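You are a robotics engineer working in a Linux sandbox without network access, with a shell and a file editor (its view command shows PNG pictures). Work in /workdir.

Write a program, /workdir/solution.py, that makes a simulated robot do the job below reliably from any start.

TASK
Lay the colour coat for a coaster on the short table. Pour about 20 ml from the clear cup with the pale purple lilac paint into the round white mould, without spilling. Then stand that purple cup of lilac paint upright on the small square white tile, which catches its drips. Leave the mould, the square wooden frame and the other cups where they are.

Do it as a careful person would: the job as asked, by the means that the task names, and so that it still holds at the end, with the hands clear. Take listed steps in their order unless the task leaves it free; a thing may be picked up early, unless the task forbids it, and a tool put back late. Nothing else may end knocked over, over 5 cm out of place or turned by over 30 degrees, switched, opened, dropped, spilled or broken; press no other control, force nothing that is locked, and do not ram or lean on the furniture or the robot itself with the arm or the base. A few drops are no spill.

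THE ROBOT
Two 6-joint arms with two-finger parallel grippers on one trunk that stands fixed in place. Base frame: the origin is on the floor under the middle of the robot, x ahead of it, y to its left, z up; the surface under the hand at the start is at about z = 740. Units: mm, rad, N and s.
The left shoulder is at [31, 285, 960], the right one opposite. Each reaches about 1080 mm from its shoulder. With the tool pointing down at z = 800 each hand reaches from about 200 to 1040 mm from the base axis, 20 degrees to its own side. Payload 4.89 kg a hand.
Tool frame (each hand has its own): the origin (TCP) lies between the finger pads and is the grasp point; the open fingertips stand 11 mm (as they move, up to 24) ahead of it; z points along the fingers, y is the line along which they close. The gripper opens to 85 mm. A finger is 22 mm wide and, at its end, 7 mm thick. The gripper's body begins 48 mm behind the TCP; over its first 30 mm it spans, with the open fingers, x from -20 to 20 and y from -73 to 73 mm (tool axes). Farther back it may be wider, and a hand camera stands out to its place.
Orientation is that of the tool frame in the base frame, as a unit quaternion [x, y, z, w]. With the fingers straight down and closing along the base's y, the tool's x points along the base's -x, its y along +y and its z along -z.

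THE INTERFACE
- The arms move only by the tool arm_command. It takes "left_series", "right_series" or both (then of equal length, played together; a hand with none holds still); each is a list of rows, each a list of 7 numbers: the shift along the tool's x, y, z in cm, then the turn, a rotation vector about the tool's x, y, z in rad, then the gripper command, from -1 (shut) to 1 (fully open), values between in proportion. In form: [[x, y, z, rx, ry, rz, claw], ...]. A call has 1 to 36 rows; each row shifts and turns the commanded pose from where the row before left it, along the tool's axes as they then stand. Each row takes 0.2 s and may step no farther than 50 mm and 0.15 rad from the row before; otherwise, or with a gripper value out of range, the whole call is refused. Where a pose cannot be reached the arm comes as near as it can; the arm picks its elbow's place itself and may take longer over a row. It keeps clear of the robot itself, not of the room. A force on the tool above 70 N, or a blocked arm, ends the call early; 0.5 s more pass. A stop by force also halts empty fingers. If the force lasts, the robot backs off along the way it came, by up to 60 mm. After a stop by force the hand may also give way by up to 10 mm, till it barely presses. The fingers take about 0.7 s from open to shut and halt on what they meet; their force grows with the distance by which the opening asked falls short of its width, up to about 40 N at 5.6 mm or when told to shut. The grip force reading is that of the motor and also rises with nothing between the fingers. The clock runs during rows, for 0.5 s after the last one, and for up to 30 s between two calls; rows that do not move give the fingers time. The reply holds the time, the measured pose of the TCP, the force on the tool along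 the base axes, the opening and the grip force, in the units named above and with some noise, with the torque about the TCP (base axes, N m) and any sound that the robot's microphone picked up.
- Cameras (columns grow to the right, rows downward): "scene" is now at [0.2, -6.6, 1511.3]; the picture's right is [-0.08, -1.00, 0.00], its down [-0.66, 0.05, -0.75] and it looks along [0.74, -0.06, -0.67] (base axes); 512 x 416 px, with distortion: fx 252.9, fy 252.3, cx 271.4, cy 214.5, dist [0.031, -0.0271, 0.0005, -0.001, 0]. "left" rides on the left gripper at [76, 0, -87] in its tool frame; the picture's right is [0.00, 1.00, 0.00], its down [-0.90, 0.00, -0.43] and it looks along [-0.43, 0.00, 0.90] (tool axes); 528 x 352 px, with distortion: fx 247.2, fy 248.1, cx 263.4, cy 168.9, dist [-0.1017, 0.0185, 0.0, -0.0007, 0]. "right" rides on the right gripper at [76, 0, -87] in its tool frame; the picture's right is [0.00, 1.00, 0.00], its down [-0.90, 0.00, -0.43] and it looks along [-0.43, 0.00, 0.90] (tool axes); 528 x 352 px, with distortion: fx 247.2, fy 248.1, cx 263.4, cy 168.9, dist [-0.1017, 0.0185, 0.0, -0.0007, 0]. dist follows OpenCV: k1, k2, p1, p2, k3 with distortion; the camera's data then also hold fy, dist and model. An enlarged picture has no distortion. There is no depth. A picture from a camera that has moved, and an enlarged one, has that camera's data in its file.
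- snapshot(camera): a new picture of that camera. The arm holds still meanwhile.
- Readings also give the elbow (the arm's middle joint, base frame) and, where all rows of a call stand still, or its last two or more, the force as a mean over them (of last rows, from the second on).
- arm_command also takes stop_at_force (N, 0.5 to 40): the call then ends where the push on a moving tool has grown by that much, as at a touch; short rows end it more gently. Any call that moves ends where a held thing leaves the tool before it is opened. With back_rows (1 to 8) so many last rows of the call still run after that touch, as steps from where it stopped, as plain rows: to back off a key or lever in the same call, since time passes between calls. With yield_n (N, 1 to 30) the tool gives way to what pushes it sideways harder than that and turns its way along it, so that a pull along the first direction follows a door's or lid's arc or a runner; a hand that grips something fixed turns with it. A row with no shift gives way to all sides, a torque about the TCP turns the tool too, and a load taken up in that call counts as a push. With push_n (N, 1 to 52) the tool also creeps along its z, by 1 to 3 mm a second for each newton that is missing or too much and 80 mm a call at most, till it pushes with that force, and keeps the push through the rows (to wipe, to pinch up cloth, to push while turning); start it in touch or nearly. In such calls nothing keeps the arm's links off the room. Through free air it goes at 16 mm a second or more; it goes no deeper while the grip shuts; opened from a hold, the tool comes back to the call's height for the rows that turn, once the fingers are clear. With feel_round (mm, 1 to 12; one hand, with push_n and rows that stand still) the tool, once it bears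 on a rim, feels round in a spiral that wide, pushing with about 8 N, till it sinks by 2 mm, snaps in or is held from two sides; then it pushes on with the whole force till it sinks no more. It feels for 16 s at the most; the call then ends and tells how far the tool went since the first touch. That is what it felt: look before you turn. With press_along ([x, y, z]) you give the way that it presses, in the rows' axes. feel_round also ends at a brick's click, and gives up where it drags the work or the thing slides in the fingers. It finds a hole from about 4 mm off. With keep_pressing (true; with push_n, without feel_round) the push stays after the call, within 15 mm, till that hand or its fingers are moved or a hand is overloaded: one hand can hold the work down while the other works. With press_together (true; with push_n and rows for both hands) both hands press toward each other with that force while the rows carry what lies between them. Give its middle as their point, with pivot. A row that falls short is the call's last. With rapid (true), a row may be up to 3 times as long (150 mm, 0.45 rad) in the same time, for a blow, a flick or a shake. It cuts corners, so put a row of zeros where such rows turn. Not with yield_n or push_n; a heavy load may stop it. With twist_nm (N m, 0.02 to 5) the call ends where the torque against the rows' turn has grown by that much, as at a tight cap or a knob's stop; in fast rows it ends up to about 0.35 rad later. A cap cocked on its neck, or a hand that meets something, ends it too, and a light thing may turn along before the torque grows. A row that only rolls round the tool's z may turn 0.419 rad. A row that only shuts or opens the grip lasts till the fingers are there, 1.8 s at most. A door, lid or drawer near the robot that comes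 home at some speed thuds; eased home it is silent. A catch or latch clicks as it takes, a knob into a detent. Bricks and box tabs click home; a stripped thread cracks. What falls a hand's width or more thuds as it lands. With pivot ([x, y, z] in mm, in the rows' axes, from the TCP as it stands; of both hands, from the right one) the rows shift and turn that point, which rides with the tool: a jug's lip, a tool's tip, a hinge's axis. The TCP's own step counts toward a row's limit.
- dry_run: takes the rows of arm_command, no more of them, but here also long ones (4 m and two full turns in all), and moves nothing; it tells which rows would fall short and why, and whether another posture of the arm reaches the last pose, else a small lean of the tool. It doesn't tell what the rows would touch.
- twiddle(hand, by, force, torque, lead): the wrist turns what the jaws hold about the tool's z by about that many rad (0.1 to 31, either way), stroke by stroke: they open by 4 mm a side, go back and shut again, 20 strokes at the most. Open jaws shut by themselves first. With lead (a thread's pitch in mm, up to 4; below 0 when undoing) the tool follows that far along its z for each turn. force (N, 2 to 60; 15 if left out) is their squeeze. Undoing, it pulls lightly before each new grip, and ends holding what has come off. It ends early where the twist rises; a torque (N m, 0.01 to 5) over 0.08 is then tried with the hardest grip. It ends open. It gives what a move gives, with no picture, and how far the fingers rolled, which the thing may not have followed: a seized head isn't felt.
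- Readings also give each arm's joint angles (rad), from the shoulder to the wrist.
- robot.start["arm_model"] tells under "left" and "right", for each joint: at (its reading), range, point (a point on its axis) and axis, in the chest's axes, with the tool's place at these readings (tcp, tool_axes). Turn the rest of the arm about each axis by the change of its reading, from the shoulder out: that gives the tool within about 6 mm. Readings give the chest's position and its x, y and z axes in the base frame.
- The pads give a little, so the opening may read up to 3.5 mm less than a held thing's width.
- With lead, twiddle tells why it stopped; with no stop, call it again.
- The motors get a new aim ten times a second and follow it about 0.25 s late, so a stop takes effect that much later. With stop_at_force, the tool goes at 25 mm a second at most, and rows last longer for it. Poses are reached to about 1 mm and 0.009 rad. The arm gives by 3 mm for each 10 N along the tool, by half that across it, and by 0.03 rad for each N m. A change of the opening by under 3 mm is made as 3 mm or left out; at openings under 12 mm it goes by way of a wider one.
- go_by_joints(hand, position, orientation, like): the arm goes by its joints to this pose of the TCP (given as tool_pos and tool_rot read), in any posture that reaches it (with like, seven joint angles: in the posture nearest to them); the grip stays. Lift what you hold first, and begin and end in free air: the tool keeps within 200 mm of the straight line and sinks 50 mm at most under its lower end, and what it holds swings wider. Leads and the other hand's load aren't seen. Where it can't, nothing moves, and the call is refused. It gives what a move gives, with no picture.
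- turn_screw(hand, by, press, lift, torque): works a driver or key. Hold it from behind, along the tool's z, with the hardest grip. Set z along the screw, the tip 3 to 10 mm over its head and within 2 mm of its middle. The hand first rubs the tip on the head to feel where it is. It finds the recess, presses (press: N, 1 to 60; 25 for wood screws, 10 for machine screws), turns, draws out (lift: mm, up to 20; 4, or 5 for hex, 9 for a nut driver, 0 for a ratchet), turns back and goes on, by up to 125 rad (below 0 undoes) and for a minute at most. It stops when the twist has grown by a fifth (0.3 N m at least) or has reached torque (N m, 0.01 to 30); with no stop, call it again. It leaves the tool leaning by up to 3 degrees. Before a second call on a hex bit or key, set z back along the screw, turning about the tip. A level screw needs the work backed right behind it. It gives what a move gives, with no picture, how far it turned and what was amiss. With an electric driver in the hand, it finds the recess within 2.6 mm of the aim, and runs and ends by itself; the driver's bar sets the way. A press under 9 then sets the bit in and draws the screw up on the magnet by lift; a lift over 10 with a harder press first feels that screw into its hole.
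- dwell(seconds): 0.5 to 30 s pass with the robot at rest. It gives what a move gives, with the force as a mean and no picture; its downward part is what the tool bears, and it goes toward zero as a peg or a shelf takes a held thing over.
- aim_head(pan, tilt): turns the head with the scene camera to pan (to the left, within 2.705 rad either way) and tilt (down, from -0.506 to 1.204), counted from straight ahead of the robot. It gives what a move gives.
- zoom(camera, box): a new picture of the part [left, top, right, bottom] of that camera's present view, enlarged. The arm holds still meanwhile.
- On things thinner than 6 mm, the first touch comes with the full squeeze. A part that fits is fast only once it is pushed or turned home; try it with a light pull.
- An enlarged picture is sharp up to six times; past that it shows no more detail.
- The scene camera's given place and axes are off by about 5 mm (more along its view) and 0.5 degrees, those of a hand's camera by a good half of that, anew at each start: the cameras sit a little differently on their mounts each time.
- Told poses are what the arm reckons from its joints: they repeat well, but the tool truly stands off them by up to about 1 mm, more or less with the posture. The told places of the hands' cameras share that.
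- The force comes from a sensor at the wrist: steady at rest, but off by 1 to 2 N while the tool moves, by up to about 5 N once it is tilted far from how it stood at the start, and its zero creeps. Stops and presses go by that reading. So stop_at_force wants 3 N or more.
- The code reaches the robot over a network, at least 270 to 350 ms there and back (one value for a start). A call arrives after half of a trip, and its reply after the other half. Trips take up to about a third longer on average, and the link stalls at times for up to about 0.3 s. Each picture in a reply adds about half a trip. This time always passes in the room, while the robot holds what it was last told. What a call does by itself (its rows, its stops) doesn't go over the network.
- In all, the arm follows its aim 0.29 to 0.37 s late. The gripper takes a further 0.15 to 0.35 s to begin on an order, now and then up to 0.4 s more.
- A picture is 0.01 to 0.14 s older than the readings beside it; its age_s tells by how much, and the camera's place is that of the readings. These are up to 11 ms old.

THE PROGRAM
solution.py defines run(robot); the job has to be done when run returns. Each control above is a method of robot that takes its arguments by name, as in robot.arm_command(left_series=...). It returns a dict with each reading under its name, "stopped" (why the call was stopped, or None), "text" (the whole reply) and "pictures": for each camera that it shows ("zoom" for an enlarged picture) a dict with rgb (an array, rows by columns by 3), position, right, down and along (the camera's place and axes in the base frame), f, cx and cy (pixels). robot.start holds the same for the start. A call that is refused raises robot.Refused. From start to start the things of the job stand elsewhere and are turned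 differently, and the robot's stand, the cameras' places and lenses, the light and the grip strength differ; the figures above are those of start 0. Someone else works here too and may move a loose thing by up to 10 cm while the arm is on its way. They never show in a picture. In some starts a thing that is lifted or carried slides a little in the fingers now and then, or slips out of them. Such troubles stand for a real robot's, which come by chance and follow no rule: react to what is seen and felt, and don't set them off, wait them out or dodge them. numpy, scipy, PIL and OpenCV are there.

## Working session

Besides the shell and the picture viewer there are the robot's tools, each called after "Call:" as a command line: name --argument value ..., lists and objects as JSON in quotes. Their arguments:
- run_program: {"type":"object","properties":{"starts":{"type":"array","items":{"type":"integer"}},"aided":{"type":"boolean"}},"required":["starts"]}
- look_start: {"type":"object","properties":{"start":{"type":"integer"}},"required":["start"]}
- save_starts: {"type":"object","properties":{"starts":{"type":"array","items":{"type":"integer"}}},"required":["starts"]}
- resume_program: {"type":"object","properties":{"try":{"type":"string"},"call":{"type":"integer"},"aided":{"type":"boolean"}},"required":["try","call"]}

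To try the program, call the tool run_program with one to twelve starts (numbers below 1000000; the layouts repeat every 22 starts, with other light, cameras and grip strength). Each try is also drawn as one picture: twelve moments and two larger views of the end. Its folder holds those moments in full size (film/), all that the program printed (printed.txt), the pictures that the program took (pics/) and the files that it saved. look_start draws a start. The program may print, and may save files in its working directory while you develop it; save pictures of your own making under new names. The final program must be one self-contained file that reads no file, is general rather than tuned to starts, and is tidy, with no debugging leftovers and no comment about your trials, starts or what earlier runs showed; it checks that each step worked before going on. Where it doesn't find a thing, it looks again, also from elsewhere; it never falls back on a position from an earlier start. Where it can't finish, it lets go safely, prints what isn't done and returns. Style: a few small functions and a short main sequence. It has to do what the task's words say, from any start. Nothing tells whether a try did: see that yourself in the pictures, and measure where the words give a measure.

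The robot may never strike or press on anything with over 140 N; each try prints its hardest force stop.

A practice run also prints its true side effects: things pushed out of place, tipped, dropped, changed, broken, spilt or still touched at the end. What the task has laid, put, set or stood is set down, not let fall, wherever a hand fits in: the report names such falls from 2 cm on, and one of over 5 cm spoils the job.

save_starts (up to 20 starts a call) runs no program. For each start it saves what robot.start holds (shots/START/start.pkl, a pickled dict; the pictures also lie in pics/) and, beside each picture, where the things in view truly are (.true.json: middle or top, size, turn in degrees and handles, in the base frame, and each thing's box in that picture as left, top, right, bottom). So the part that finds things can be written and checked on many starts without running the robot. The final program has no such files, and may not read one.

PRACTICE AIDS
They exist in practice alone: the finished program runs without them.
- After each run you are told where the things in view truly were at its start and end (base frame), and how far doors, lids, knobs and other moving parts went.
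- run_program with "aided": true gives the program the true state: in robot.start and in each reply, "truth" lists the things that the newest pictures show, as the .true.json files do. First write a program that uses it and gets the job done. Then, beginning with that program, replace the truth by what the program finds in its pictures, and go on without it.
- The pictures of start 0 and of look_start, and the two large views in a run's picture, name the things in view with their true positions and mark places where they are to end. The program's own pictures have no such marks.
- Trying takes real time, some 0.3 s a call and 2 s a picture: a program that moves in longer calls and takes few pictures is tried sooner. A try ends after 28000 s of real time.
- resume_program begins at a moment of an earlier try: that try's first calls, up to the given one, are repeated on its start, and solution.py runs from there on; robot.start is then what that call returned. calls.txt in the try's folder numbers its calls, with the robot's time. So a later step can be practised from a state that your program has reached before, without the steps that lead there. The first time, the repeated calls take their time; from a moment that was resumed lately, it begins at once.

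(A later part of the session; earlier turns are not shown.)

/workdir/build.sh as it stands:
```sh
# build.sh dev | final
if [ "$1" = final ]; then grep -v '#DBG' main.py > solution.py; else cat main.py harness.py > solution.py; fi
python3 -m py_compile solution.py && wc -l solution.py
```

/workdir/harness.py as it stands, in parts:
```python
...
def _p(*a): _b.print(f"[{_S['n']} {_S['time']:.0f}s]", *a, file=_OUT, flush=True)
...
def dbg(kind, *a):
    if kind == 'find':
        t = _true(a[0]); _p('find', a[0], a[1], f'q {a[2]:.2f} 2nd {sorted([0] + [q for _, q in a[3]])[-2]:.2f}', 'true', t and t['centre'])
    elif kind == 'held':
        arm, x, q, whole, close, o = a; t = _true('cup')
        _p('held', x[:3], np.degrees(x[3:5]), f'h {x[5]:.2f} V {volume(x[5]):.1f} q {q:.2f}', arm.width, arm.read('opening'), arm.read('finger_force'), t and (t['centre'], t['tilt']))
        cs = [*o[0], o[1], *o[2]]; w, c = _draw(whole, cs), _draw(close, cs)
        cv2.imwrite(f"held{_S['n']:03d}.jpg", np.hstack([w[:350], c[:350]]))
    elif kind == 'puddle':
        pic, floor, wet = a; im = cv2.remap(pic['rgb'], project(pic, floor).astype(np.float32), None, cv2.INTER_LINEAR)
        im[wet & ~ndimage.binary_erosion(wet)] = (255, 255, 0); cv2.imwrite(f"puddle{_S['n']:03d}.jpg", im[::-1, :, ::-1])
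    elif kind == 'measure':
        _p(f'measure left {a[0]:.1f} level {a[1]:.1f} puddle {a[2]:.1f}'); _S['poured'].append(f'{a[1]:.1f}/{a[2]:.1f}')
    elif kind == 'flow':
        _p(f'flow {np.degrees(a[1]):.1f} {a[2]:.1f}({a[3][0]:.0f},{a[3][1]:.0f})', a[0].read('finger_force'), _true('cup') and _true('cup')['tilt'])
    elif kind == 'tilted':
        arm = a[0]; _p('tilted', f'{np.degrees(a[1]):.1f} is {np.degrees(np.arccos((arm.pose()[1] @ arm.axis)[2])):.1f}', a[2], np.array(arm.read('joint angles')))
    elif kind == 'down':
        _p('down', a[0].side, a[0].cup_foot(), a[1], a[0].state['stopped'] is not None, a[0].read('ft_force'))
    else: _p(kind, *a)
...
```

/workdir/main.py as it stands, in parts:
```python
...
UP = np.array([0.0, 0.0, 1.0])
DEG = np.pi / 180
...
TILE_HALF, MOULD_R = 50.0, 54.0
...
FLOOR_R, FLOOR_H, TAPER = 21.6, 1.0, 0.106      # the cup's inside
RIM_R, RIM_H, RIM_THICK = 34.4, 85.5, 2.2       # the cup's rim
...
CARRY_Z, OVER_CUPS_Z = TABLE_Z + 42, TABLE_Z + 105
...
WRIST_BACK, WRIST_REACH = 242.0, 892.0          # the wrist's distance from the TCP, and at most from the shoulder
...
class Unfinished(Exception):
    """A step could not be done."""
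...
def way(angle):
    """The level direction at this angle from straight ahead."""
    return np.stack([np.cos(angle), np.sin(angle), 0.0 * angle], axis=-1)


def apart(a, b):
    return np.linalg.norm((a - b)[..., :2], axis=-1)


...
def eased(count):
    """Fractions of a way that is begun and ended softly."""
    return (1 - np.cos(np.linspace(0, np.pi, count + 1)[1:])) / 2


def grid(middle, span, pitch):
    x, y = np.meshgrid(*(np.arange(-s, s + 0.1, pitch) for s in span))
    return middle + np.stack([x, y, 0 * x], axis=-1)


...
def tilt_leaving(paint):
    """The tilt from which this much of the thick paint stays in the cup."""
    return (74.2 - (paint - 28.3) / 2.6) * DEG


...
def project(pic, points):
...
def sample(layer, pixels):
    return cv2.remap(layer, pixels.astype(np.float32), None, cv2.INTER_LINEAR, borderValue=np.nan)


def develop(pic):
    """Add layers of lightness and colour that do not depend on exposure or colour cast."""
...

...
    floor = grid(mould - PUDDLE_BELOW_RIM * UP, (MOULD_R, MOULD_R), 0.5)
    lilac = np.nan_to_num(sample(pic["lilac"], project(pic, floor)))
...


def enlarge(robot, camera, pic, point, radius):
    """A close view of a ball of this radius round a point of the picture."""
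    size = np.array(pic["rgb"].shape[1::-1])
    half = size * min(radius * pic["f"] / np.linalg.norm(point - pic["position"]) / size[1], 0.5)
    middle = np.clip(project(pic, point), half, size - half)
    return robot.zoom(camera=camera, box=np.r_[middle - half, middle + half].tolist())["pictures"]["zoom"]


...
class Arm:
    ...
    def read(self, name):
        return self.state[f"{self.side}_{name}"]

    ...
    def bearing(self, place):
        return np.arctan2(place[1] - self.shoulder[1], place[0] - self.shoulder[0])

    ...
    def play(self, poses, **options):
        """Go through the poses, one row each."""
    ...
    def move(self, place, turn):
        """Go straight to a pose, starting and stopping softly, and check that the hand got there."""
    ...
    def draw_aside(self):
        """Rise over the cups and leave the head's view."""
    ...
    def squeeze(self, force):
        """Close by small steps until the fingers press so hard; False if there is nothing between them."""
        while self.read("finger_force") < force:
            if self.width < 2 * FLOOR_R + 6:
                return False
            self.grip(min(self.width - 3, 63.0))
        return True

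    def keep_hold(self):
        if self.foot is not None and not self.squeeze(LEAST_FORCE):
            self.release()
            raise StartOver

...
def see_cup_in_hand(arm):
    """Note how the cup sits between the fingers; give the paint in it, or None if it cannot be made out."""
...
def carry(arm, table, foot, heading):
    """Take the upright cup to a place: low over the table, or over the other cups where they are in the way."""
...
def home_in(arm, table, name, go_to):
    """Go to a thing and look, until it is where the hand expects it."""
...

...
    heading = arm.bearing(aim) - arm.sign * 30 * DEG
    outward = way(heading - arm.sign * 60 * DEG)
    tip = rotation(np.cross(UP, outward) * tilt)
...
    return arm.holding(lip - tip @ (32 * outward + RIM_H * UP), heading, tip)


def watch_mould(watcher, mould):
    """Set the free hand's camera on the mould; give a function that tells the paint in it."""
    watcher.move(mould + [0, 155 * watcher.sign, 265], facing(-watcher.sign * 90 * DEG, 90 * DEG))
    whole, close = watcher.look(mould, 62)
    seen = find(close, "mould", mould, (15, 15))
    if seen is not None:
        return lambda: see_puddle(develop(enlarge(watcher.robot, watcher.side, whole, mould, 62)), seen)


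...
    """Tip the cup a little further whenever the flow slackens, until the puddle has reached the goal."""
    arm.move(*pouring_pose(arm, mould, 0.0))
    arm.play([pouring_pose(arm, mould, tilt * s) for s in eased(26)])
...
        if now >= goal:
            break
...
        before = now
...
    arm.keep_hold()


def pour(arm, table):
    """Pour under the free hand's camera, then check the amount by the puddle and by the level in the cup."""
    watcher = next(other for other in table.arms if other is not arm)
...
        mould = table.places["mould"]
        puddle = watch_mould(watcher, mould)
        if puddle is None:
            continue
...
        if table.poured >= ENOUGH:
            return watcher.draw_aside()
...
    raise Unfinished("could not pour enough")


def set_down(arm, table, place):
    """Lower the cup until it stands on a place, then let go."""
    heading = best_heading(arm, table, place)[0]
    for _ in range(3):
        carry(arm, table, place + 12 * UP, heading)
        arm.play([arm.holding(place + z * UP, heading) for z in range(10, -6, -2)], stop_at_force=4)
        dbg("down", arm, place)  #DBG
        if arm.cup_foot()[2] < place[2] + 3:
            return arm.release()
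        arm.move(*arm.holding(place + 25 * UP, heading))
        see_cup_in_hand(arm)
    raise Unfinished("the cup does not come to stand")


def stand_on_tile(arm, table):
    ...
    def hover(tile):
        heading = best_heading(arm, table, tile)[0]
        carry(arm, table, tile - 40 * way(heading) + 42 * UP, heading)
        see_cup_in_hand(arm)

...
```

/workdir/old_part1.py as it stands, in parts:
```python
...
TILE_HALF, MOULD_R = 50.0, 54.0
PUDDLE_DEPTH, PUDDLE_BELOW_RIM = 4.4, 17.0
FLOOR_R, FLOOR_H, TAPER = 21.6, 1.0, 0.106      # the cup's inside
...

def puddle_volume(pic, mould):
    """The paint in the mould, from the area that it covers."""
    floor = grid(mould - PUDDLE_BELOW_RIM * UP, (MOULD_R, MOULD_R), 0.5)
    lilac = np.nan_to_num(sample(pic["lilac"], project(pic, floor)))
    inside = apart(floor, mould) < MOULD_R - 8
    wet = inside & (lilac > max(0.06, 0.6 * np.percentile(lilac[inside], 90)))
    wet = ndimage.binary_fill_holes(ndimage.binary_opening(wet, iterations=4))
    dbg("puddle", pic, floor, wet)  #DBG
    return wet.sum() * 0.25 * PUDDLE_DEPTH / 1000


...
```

View /workdir/m.png

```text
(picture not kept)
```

```bash
cd /workdir && python3 - <<'E'
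s=open('main.py').read()
def rep(a,b):
    global s
    assert s.count(a)==1,(s.count(a),a)
    s=s.replace(a,b)
rep("GRIP_H, OPEN = 66.0, 85.0","GRIP_H, OPEN = 64.0, 85.0")
rep("GRIP_FORCE, LEAST_FORCE = 3.5, 1.2              # a harder grip drives the tapered cup upward, or cracks it","GRIP_FORCE, LEAST_FORCE = 6.5, 3.0              # a hard grip drives the tapered cup upward, or cracks it")
rep("min(self.width - 3, 64.5)","min(self.width - 3, 63.0)")
rep("PUDDLE_DEPTH, PUDDLE_BELOW_RIM = 4.4, 17.0","PUDDLE_DEPTH, PUDDLE_BELOW_RIM = 4.9, 17.0")
rep("WANTED, ENOUGH, RUN_ON = 20.0, 18.0, 2.0        # RUN_ON still flows while the cup is turned back","WANTED, ENOUGH, RUN_ON = 20.0, 18.0, 0.7        # RUN_ON still flows while the cup is turned back")
rep("STEEPEST = 92 * DEG\n","")
a=s.index("def puddle_volume"); b=s.index("def enlarge")
s=s[:a]+'''def see_puddle(pic, mould):
    """The paint in the mould, from the area that it covers, and how far off the middle it lies."""
    floor = grid(mould - PUDDLE_BELOW_RIM * UP, (MOULD_R, MOULD_R), 0.5)
    lilac = np.nan_to_num(sample(pic["lilac"], project(pic, floor)))
    off_middle = apart(floor, mould)
    least = max(0.06, 0.6 * np.percentile(lilac[off_middle < 25], 90))
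    patches, _ = ndimage.label(ndimage.binary_opening((lilac > least) & (off_middle < MOULD_R - 6), iterations=3))
    central = patches[(patches > 0) & (off_middle < 25)]
    if not central.size:
        return 0.0, np.zeros(3)
    wet = np.zeros(patches.shape, np.uint8)
    cv2.fillConvexPoly(wet, cv2.convexHull(np.argwhere(patches.T == np.bincount(central).argmax())), 1)     # with its glints
    dbg("puddle", pic, floor, wet > 0)  #DBG
    return wet.sum() * 0.25 * PUDDLE_DEPTH / 1000, (floor[wet > 0].mean(axis=0) - mould) * [1, 1, 0]


'''+s[b:]
rep("lip = mould + 2 * outward + (14 + max(RIM_H * np.cos(tilt) - 10 * np.sin(tilt), 18)) * UP","lip = aim + max(14 + (RIM_H + 12) * np.cos(tilt) - 10 * np.sin(tilt), 34) * UP")
rep('''def pouring_pose(arm, mould, tilt):
    """The pose with the cup tipped between its far side and a finger, its lip over the mould's middle."""
    heading = arm.bearing(mould)''','''def pouring_pose(arm, aim, tilt):
    """The pose with the cup tipped between its far side and a finger, its lip over a point at the mould's rim height."""
    heading = arm.bearing(aim)''')
rep("puddle_volume(develop(enlarge","see_puddle(develop(enlarge")
a=s.index("def run_paint"); b=s.index("def set_down")
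s=s[:a]+'''def run_paint(arm, mould, puddle, goal, tilt, steepest):
    """Tip the cup a little further whenever the flow slackens, until the puddle has reached the goal."""
    arm.move(*pouring_pose(arm, mould, 0.0))
    arm.play([pouring_pose(arm, mould, tilt * s) for s in eased(26)])
    aim, before = mould, 0.0
    while not arm.state["stopped"] and tilt < steepest:
        now, offset = puddle()
        dbg("flow", arm, tilt, now, offset)  #DBG
        if now >= goal:
            break
        slack, step = (1.5, 0.8) if now < goal - 4 else (0.5, 0.5)
        if now - before < slack:
            tilt += step * DEG
        if 0.5 < now < 8:
            aim = mould + np.clip(aim - mould - 0.3 * offset, -14, 14)      # keep the puddle off the mould's wall
        before = now
        arm.play([pouring_pose(arm, aim, tilt)])
    arm.play([pouring_pose(arm, aim, tilt * (1 - s)) for s in eased(26)[3:]])
    arm.keep_hold()


def pour(arm, table):
    """Pour under the free hand's camera, then check the amount by the puddle and by the level in the cup."""
    watcher = next(other for other in table.arms if other is not arm)
    for go in range(6):
        home_in(arm, table, "mould", lambda mould: carry(arm, table, mould + [-20, 25 * arm.sign, 48], 0.0))
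        mould = table.places["mould"]
        puddle = watch_mould(watcher, mould)
        if puddle is None:
            continue
        left, (seen, _) = see_cup_in_hand(arm), puddle()
        dbg("measure", left or 0, table.full - (left or 0), seen)  #DBG
        table.poured = (seen + table.full - left) / 2 if left and seen else seen
        if table.poured >= ENOUGH:
            return watcher.draw_aside()
        run_paint(arm, mould, puddle, seen + WANTED - table.poured - RUN_ON,
                  tilt_leaving(table.full - table.poured) - 4 * DEG, tilt_leaving(table.full - WANTED) + (4 + 2 * go) * DEG)
    raise Unfinished("could not pour enough")


'''+s[b:]
rep("tile - 15 * way(heading) + 45 * UP","tile - 40 * way(heading) + 42 * UP")
open('main.py','w').write(s)
h=open('harness.py').read()
h=h.replace("_p(f'flow {np.degrees(a[1]):.1f} {a[2]:.1f}',","_p(f'flow {np.degrees(a[1]):.1f} {a[2]:.1f}({a[3][0]:.0f},{a[3][1]:.0f})',")
open('harness.py','w').write(h)
E
sh build.sh dev
```

```text
691 solution.py
```

Call:
run_program --starts '[4,6,7,8,13,20]' --aided true

```text
start 4: the program ran to its end; ended at 164 s after 106 calls; force stops 0; side effects: none; picture: runs/010_start4/film.png
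truly, at the start (base frame, mm): paint cup middle [709.0, -182.0, 783.0], turned -161.0 degrees; coaster mold middle [770.0, 115.0, 752.0], turned -90.0 degrees; ceramic tile middle [1010.0, 100.0, 743.0], turned -111.0 degrees; paint cup middle [838.0, -281.0, 783.0], turned 9.0 degrees; paint cup middle [842.0, -213.0, 783.0], turned -25.0 degrees; paint cup middle [864.0, -139.0, 783.0], turned -141.0 degrees; paint cup middle [913.0, -302.0, 783.0], turned 83.0 degrees; painting on push pins middle [799.0, -486.0, 764.0], turned -90.0 degrees; paint cup middle [956.0, -196.0, 783.0], turned -105.0 degrees; paint cup middle [933.0, -126.0, 783.0], turned -38.0 degrees; painting on push pins middle [818.0, 384.0, 764.0], turned -90.0 degrees; paint cup middle [1000.0, -298.0, 783.0], turned 135.0 degrees; paint cup middle [958.0, -55.0, 783.0], turned -163.0 degrees; paint cup middle [1002.0, -122.0, 783.0], turned 14.0 degrees; unpinned stretcher frame middle [770.0, 115.0, 749.0], turned -90.0 degrees
truly, at the end (base frame, mm): paint cup middle [1004.0, 99.0, 790.0], turned -143.0 degrees; coaster mold middle [770.0, 115.0, 752.0], turned -90.0 degrees; ceramic tile middle [1010.0, 100.0, 743.0], turned -111.0 degrees; painting on push pins middle [799.0, -486.0, 764.0], turned -90.0 degrees; painting on push pins middle [818.0, 384.0, 764.0], turned -90.0 degrees; paint cup middle [838.0, -281.0, 783.0], turned 9.0 degrees
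Poured about 19.8 ml; the cup stands on the tile.
-0.1/0.0 20.0/19.7

start 6: the program ran to its end; ended at 181 s after 113 calls; force stops 0; side effects: none; picture: runs/010_start6/film.png
truly, at the start (base frame, mm): paint cup middle [704.0, -197.0, 783.0], turned 101.0 degrees; coaster mold middle [770.0, 65.0, 752.0], turned -90.0 degrees; ceramic tile middle [990.0, 103.0, 743.0], turned 71.0 degrees; painting on push pins middle [818.0, 334.0, 764.0], turned -90.0 degrees; paint cup middle [842.0, -263.0, 783.0], turned -25.0 degrees; paint cup middle [863.0, -189.0, 783.0], turned -141.0 degrees; paint cup middle [838.0, -331.0, 783.0], turned 9.0 degrees; paint cup middle [933.0, -176.0, 783.0], turned -38.0 degrees; unpinned stretcher frame middle [770.0, 65.0, 749.0], turned -90.0 degrees; paint cup middle [913.0, -352.0, 783.0], turned 83.0 degrees; paint cup middle [956.0, -246.0, 783.0], turned -105.0 degrees; paint cup middle [958.0, -105.0, 783.0], turned -163.0 degrees
truly, at the end (base frame, mm): paint cup middle [987.0, 102.0, 790.0], turned 121.0 degrees; coaster mold middle [770.0, 65.0, 752.0], turned -90.0 degrees; ceramic tile middle [990.0, 103.0, 743.0], turned 71.0 degrees; painting on push pins middle [799.0, -536.0, 764.0], turned -90.0 degrees; painting on push pins middle [818.0, 334.0, 764.0], turned -90.0 degrees; paint cup middle [838.0, -331.0, 783.0], turned 9.0 degrees; paint cup middle [842.0, -263.0, 783.0], turned -25.0 degrees
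Poured about 19.0 ml; the cup stands on the tile.
1.2/0.0 0.3/0.0 19.2/18.8

start 7: the program ran to its end; ended at 168 s after 103 calls; force stops 0; side effects: none; picture: runs/010_start7/film.png
truly, at the start (base frame, mm): paint cup middle [699.0, -163.0, 783.0], turned 14.0 degrees; coaster mold middle [770.0, 65.0, 752.0], turned -90.0 degrees; ceramic tile middle [1025.0, 56.0, 743.0], turned -95.0 degrees; paint cup middle [838.0, -331.0, 783.0], turned 9.0 degrees; paint cup middle [842.0, -263.0, 783.0], turned -25.0 degrees; painting on push pins middle [799.0, -536.0, 764.0], turned -90.0 degrees; paint cup middle [863.0, -189.0, 783.0], turned -141.0 degrees; paint cup middle [913.0, -352.0, 783.0], turned 83.0 degrees; painting on push pins middle [818.0, 334.0, 764.0], turned -90.0 degrees
truly, at the end (base frame, mm): paint cup middle [1022.0, 58.0, 790.0], turned 34.0 degrees; coaster mold middle [770.0, 65.0, 752.0], turned -90.0 degrees; ceramic tile middle [1025.0, 56.0, 743.0], turned -95.0 degrees; painting on push pins middle [799.0, -536.0, 764.0], turned -90.0 degrees; painting on push pins middle [818.0, 334.0, 764.0], turned -90.0 degrees; paint cup middle [838.0, -331.0, 783.0], turned 9.0 degrees; paint cup middle [842.0, -263.0, 783.0], turned -25.0 degrees
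Poured about 20.3 ml; the cup stands on the tile.
1.4/0.0 20.5/20.2

start 8: the program ran to its end; ended at 165 s after 105 calls; force stops 0; side effects: none; picture: runs/010_start8/film.png
truly, at the start (base frame, mm): paint cup middle [708.0, -134.0, 783.0], turned 128.0 degrees; coaster mold middle [770.0, 65.0, 752.0], turned -90.0 degrees; ceramic tile middle [1051.0, 110.0, 743.0], turned -30.0 degrees; paint cup middle [838.0, -331.0, 783.0], turned 9.0 degrees; paint cup middle [842.0, -263.0, 783.0], turned -25.0 degrees; painting on push pins middle [818.0, 334.0, 764.0], turned -90.0 degrees; paint cup middle [863.0, -189.0, 783.0], turned -141.0 degrees; unpinned stretcher frame middle [770.0, 65.0, 749.0], turned -90.0 degrees; paint cup middle [913.0, -352.0, 783.0], turned 83.0 degrees; painting on push pins middle [799.0, -536.0, 764.0], turned -90.0 degrees; paint cup middle [956.0, -246.0, 783.0], turned -105.0 degrees; paint cup middle [933.0, -176.0, 783.0], turned -38.0 degrees; paint cup middle [1000.0, -348.0, 783.0], turned 135.0 degrees
truly, at the end (base frame, mm): paint cup middle [1048.0, 110.0, 790.0], turned 140.0 degrees; coaster mold middle [770.0, 65.0, 752.0], turned -90.0 degrees; ceramic tile middle [1051.0, 110.0, 743.0], turned -30.0 degrees; painting on push pins middle [799.0, -536.0, 764.0], turned -90.0 degrees; painting on push pins middle [818.0, 334.0, 764.0], turned -90.0 degrees; paint cup middle [838.0, -331.0, 783.0], turned 9.0 degrees; paint cup middle [842.0, -263.0, 783.0], turned -25.0 degrees
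Poured about 18.6 ml; the cup stands on the tile.
0.6/0.0 18.5/18.7

start 13: the program ran to its end; ended at 175 s after 115 calls; force stops 0; side effects: none; picture: runs/010_start13/film.png
truly, at the start (base frame, mm): paint cup middle [726.0, -257.0, 783.0], turned -167.0 degrees; coaster mold middle [770.0, 65.0, 752.0], turned -90.0 degrees; ceramic tile middle [1031.0, 56.0, 743.0], turned 120.0 degrees; paint cup middle [838.0, -331.0, 783.0], turned 9.0 degrees; paint cup middle [842.0, -263.0, 783.0], turned -25.0 degrees; painting on push pins middle [799.0, -536.0, 764.0], turned -90.0 degrees; paint cup middle [863.0, -189.0, 783.0], turned -141.0 degrees; paint cup middle [913.0, -352.0, 783.0], turned 83.0 degrees
truly, at the end (base frame, mm): paint cup middle [1027.0, 57.0, 790.0], turned -155.0 degrees; coaster mold middle [770.0, 65.0, 752.0], turned -90.0 degrees; ceramic tile middle [1031.0, 56.0, 743.0], turned 120.0 degrees; painting on push pins middle [799.0, -536.0, 764.0], turned -90.0 degrees; painting on push pins middle [818.0, 334.0, 764.0], turned -90.0 degrees; paint cup middle [838.0, -331.0, 783.0], turned 9.0 degrees; paint cup middle [842.0, -263.0, 783.0], turned -25.0 degrees
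Poured about 20.5 ml; the cup stands on the tile.
0.0/0.0 22.1/18.9

start 20: the program ran to its end; ended at 276 s after 191 calls; force stops 0; side effects: none; picture: runs/010_start20/film.png
truly, at the start (base frame, mm): paint cup middle [738.0, -173.0, 783.0], turned 138.0 degrees; coaster mold middle [770.0, 15.0, 752.0], turned -90.0 degrees; ceramic tile middle [1038.0, -26.0, 743.0], turned -106.0 degrees; painting on push pins middle [818.0, 284.0, 764.0], turned -90.0 degrees; paint cup middle [842.0, -313.0, 783.0], turned -25.0 degrees; paint cup middle [863.0, -239.0, 783.0], turned -141.0 degrees; paint cup middle [838.0, -381.0, 783.0], turned 9.0 degrees; paint cup middle [933.0, -226.0, 783.0], turned -38.0 degrees; paint cup middle [913.0, -402.0, 783.0], turned 83.0 degrees; paint cup middle [956.0, -296.0, 783.0], turned -105.0 degrees; paint cup middle [958.0, -155.0, 783.0], turned -163.0 degrees; unpinned stretcher frame middle [770.0, 15.0, 749.0], turned -90.0 degrees; paint cup middle [1002.0, -222.0, 783.0], turned 14.0 degrees; painting on push pins middle [799.0, -586.0, 764.0], turned -90.0 degrees; paint cup middle [1000.0, -398.0, 783.0], turned 135.0 degrees
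truly, at the end (base frame, mm): paint cup middle [1035.0, -28.0, 790.0], turned 169.0 degrees; coaster mold middle [770.0, 15.0, 752.0], turned -90.0 degrees; ceramic tile middle [1038.0, -26.0, 743.0], turned -106.0 degrees; painting on push pins middle [799.0, -586.0, 764.0], turned -90.0 degrees; paint cup middle [838.0, -381.0, 783.0], turned 9.0 degrees; painting on push pins middle [818.0, 284.0, 764.0], turned -90.0 degrees; paint cup middle [842.0, -313.0, 783.0], turned -25.0 degrees
Poured about 20.0 ml; the cup stands on the tile.
2.6/0.0 3.8/0.8 17.9/17.3 19.3/20.6
```

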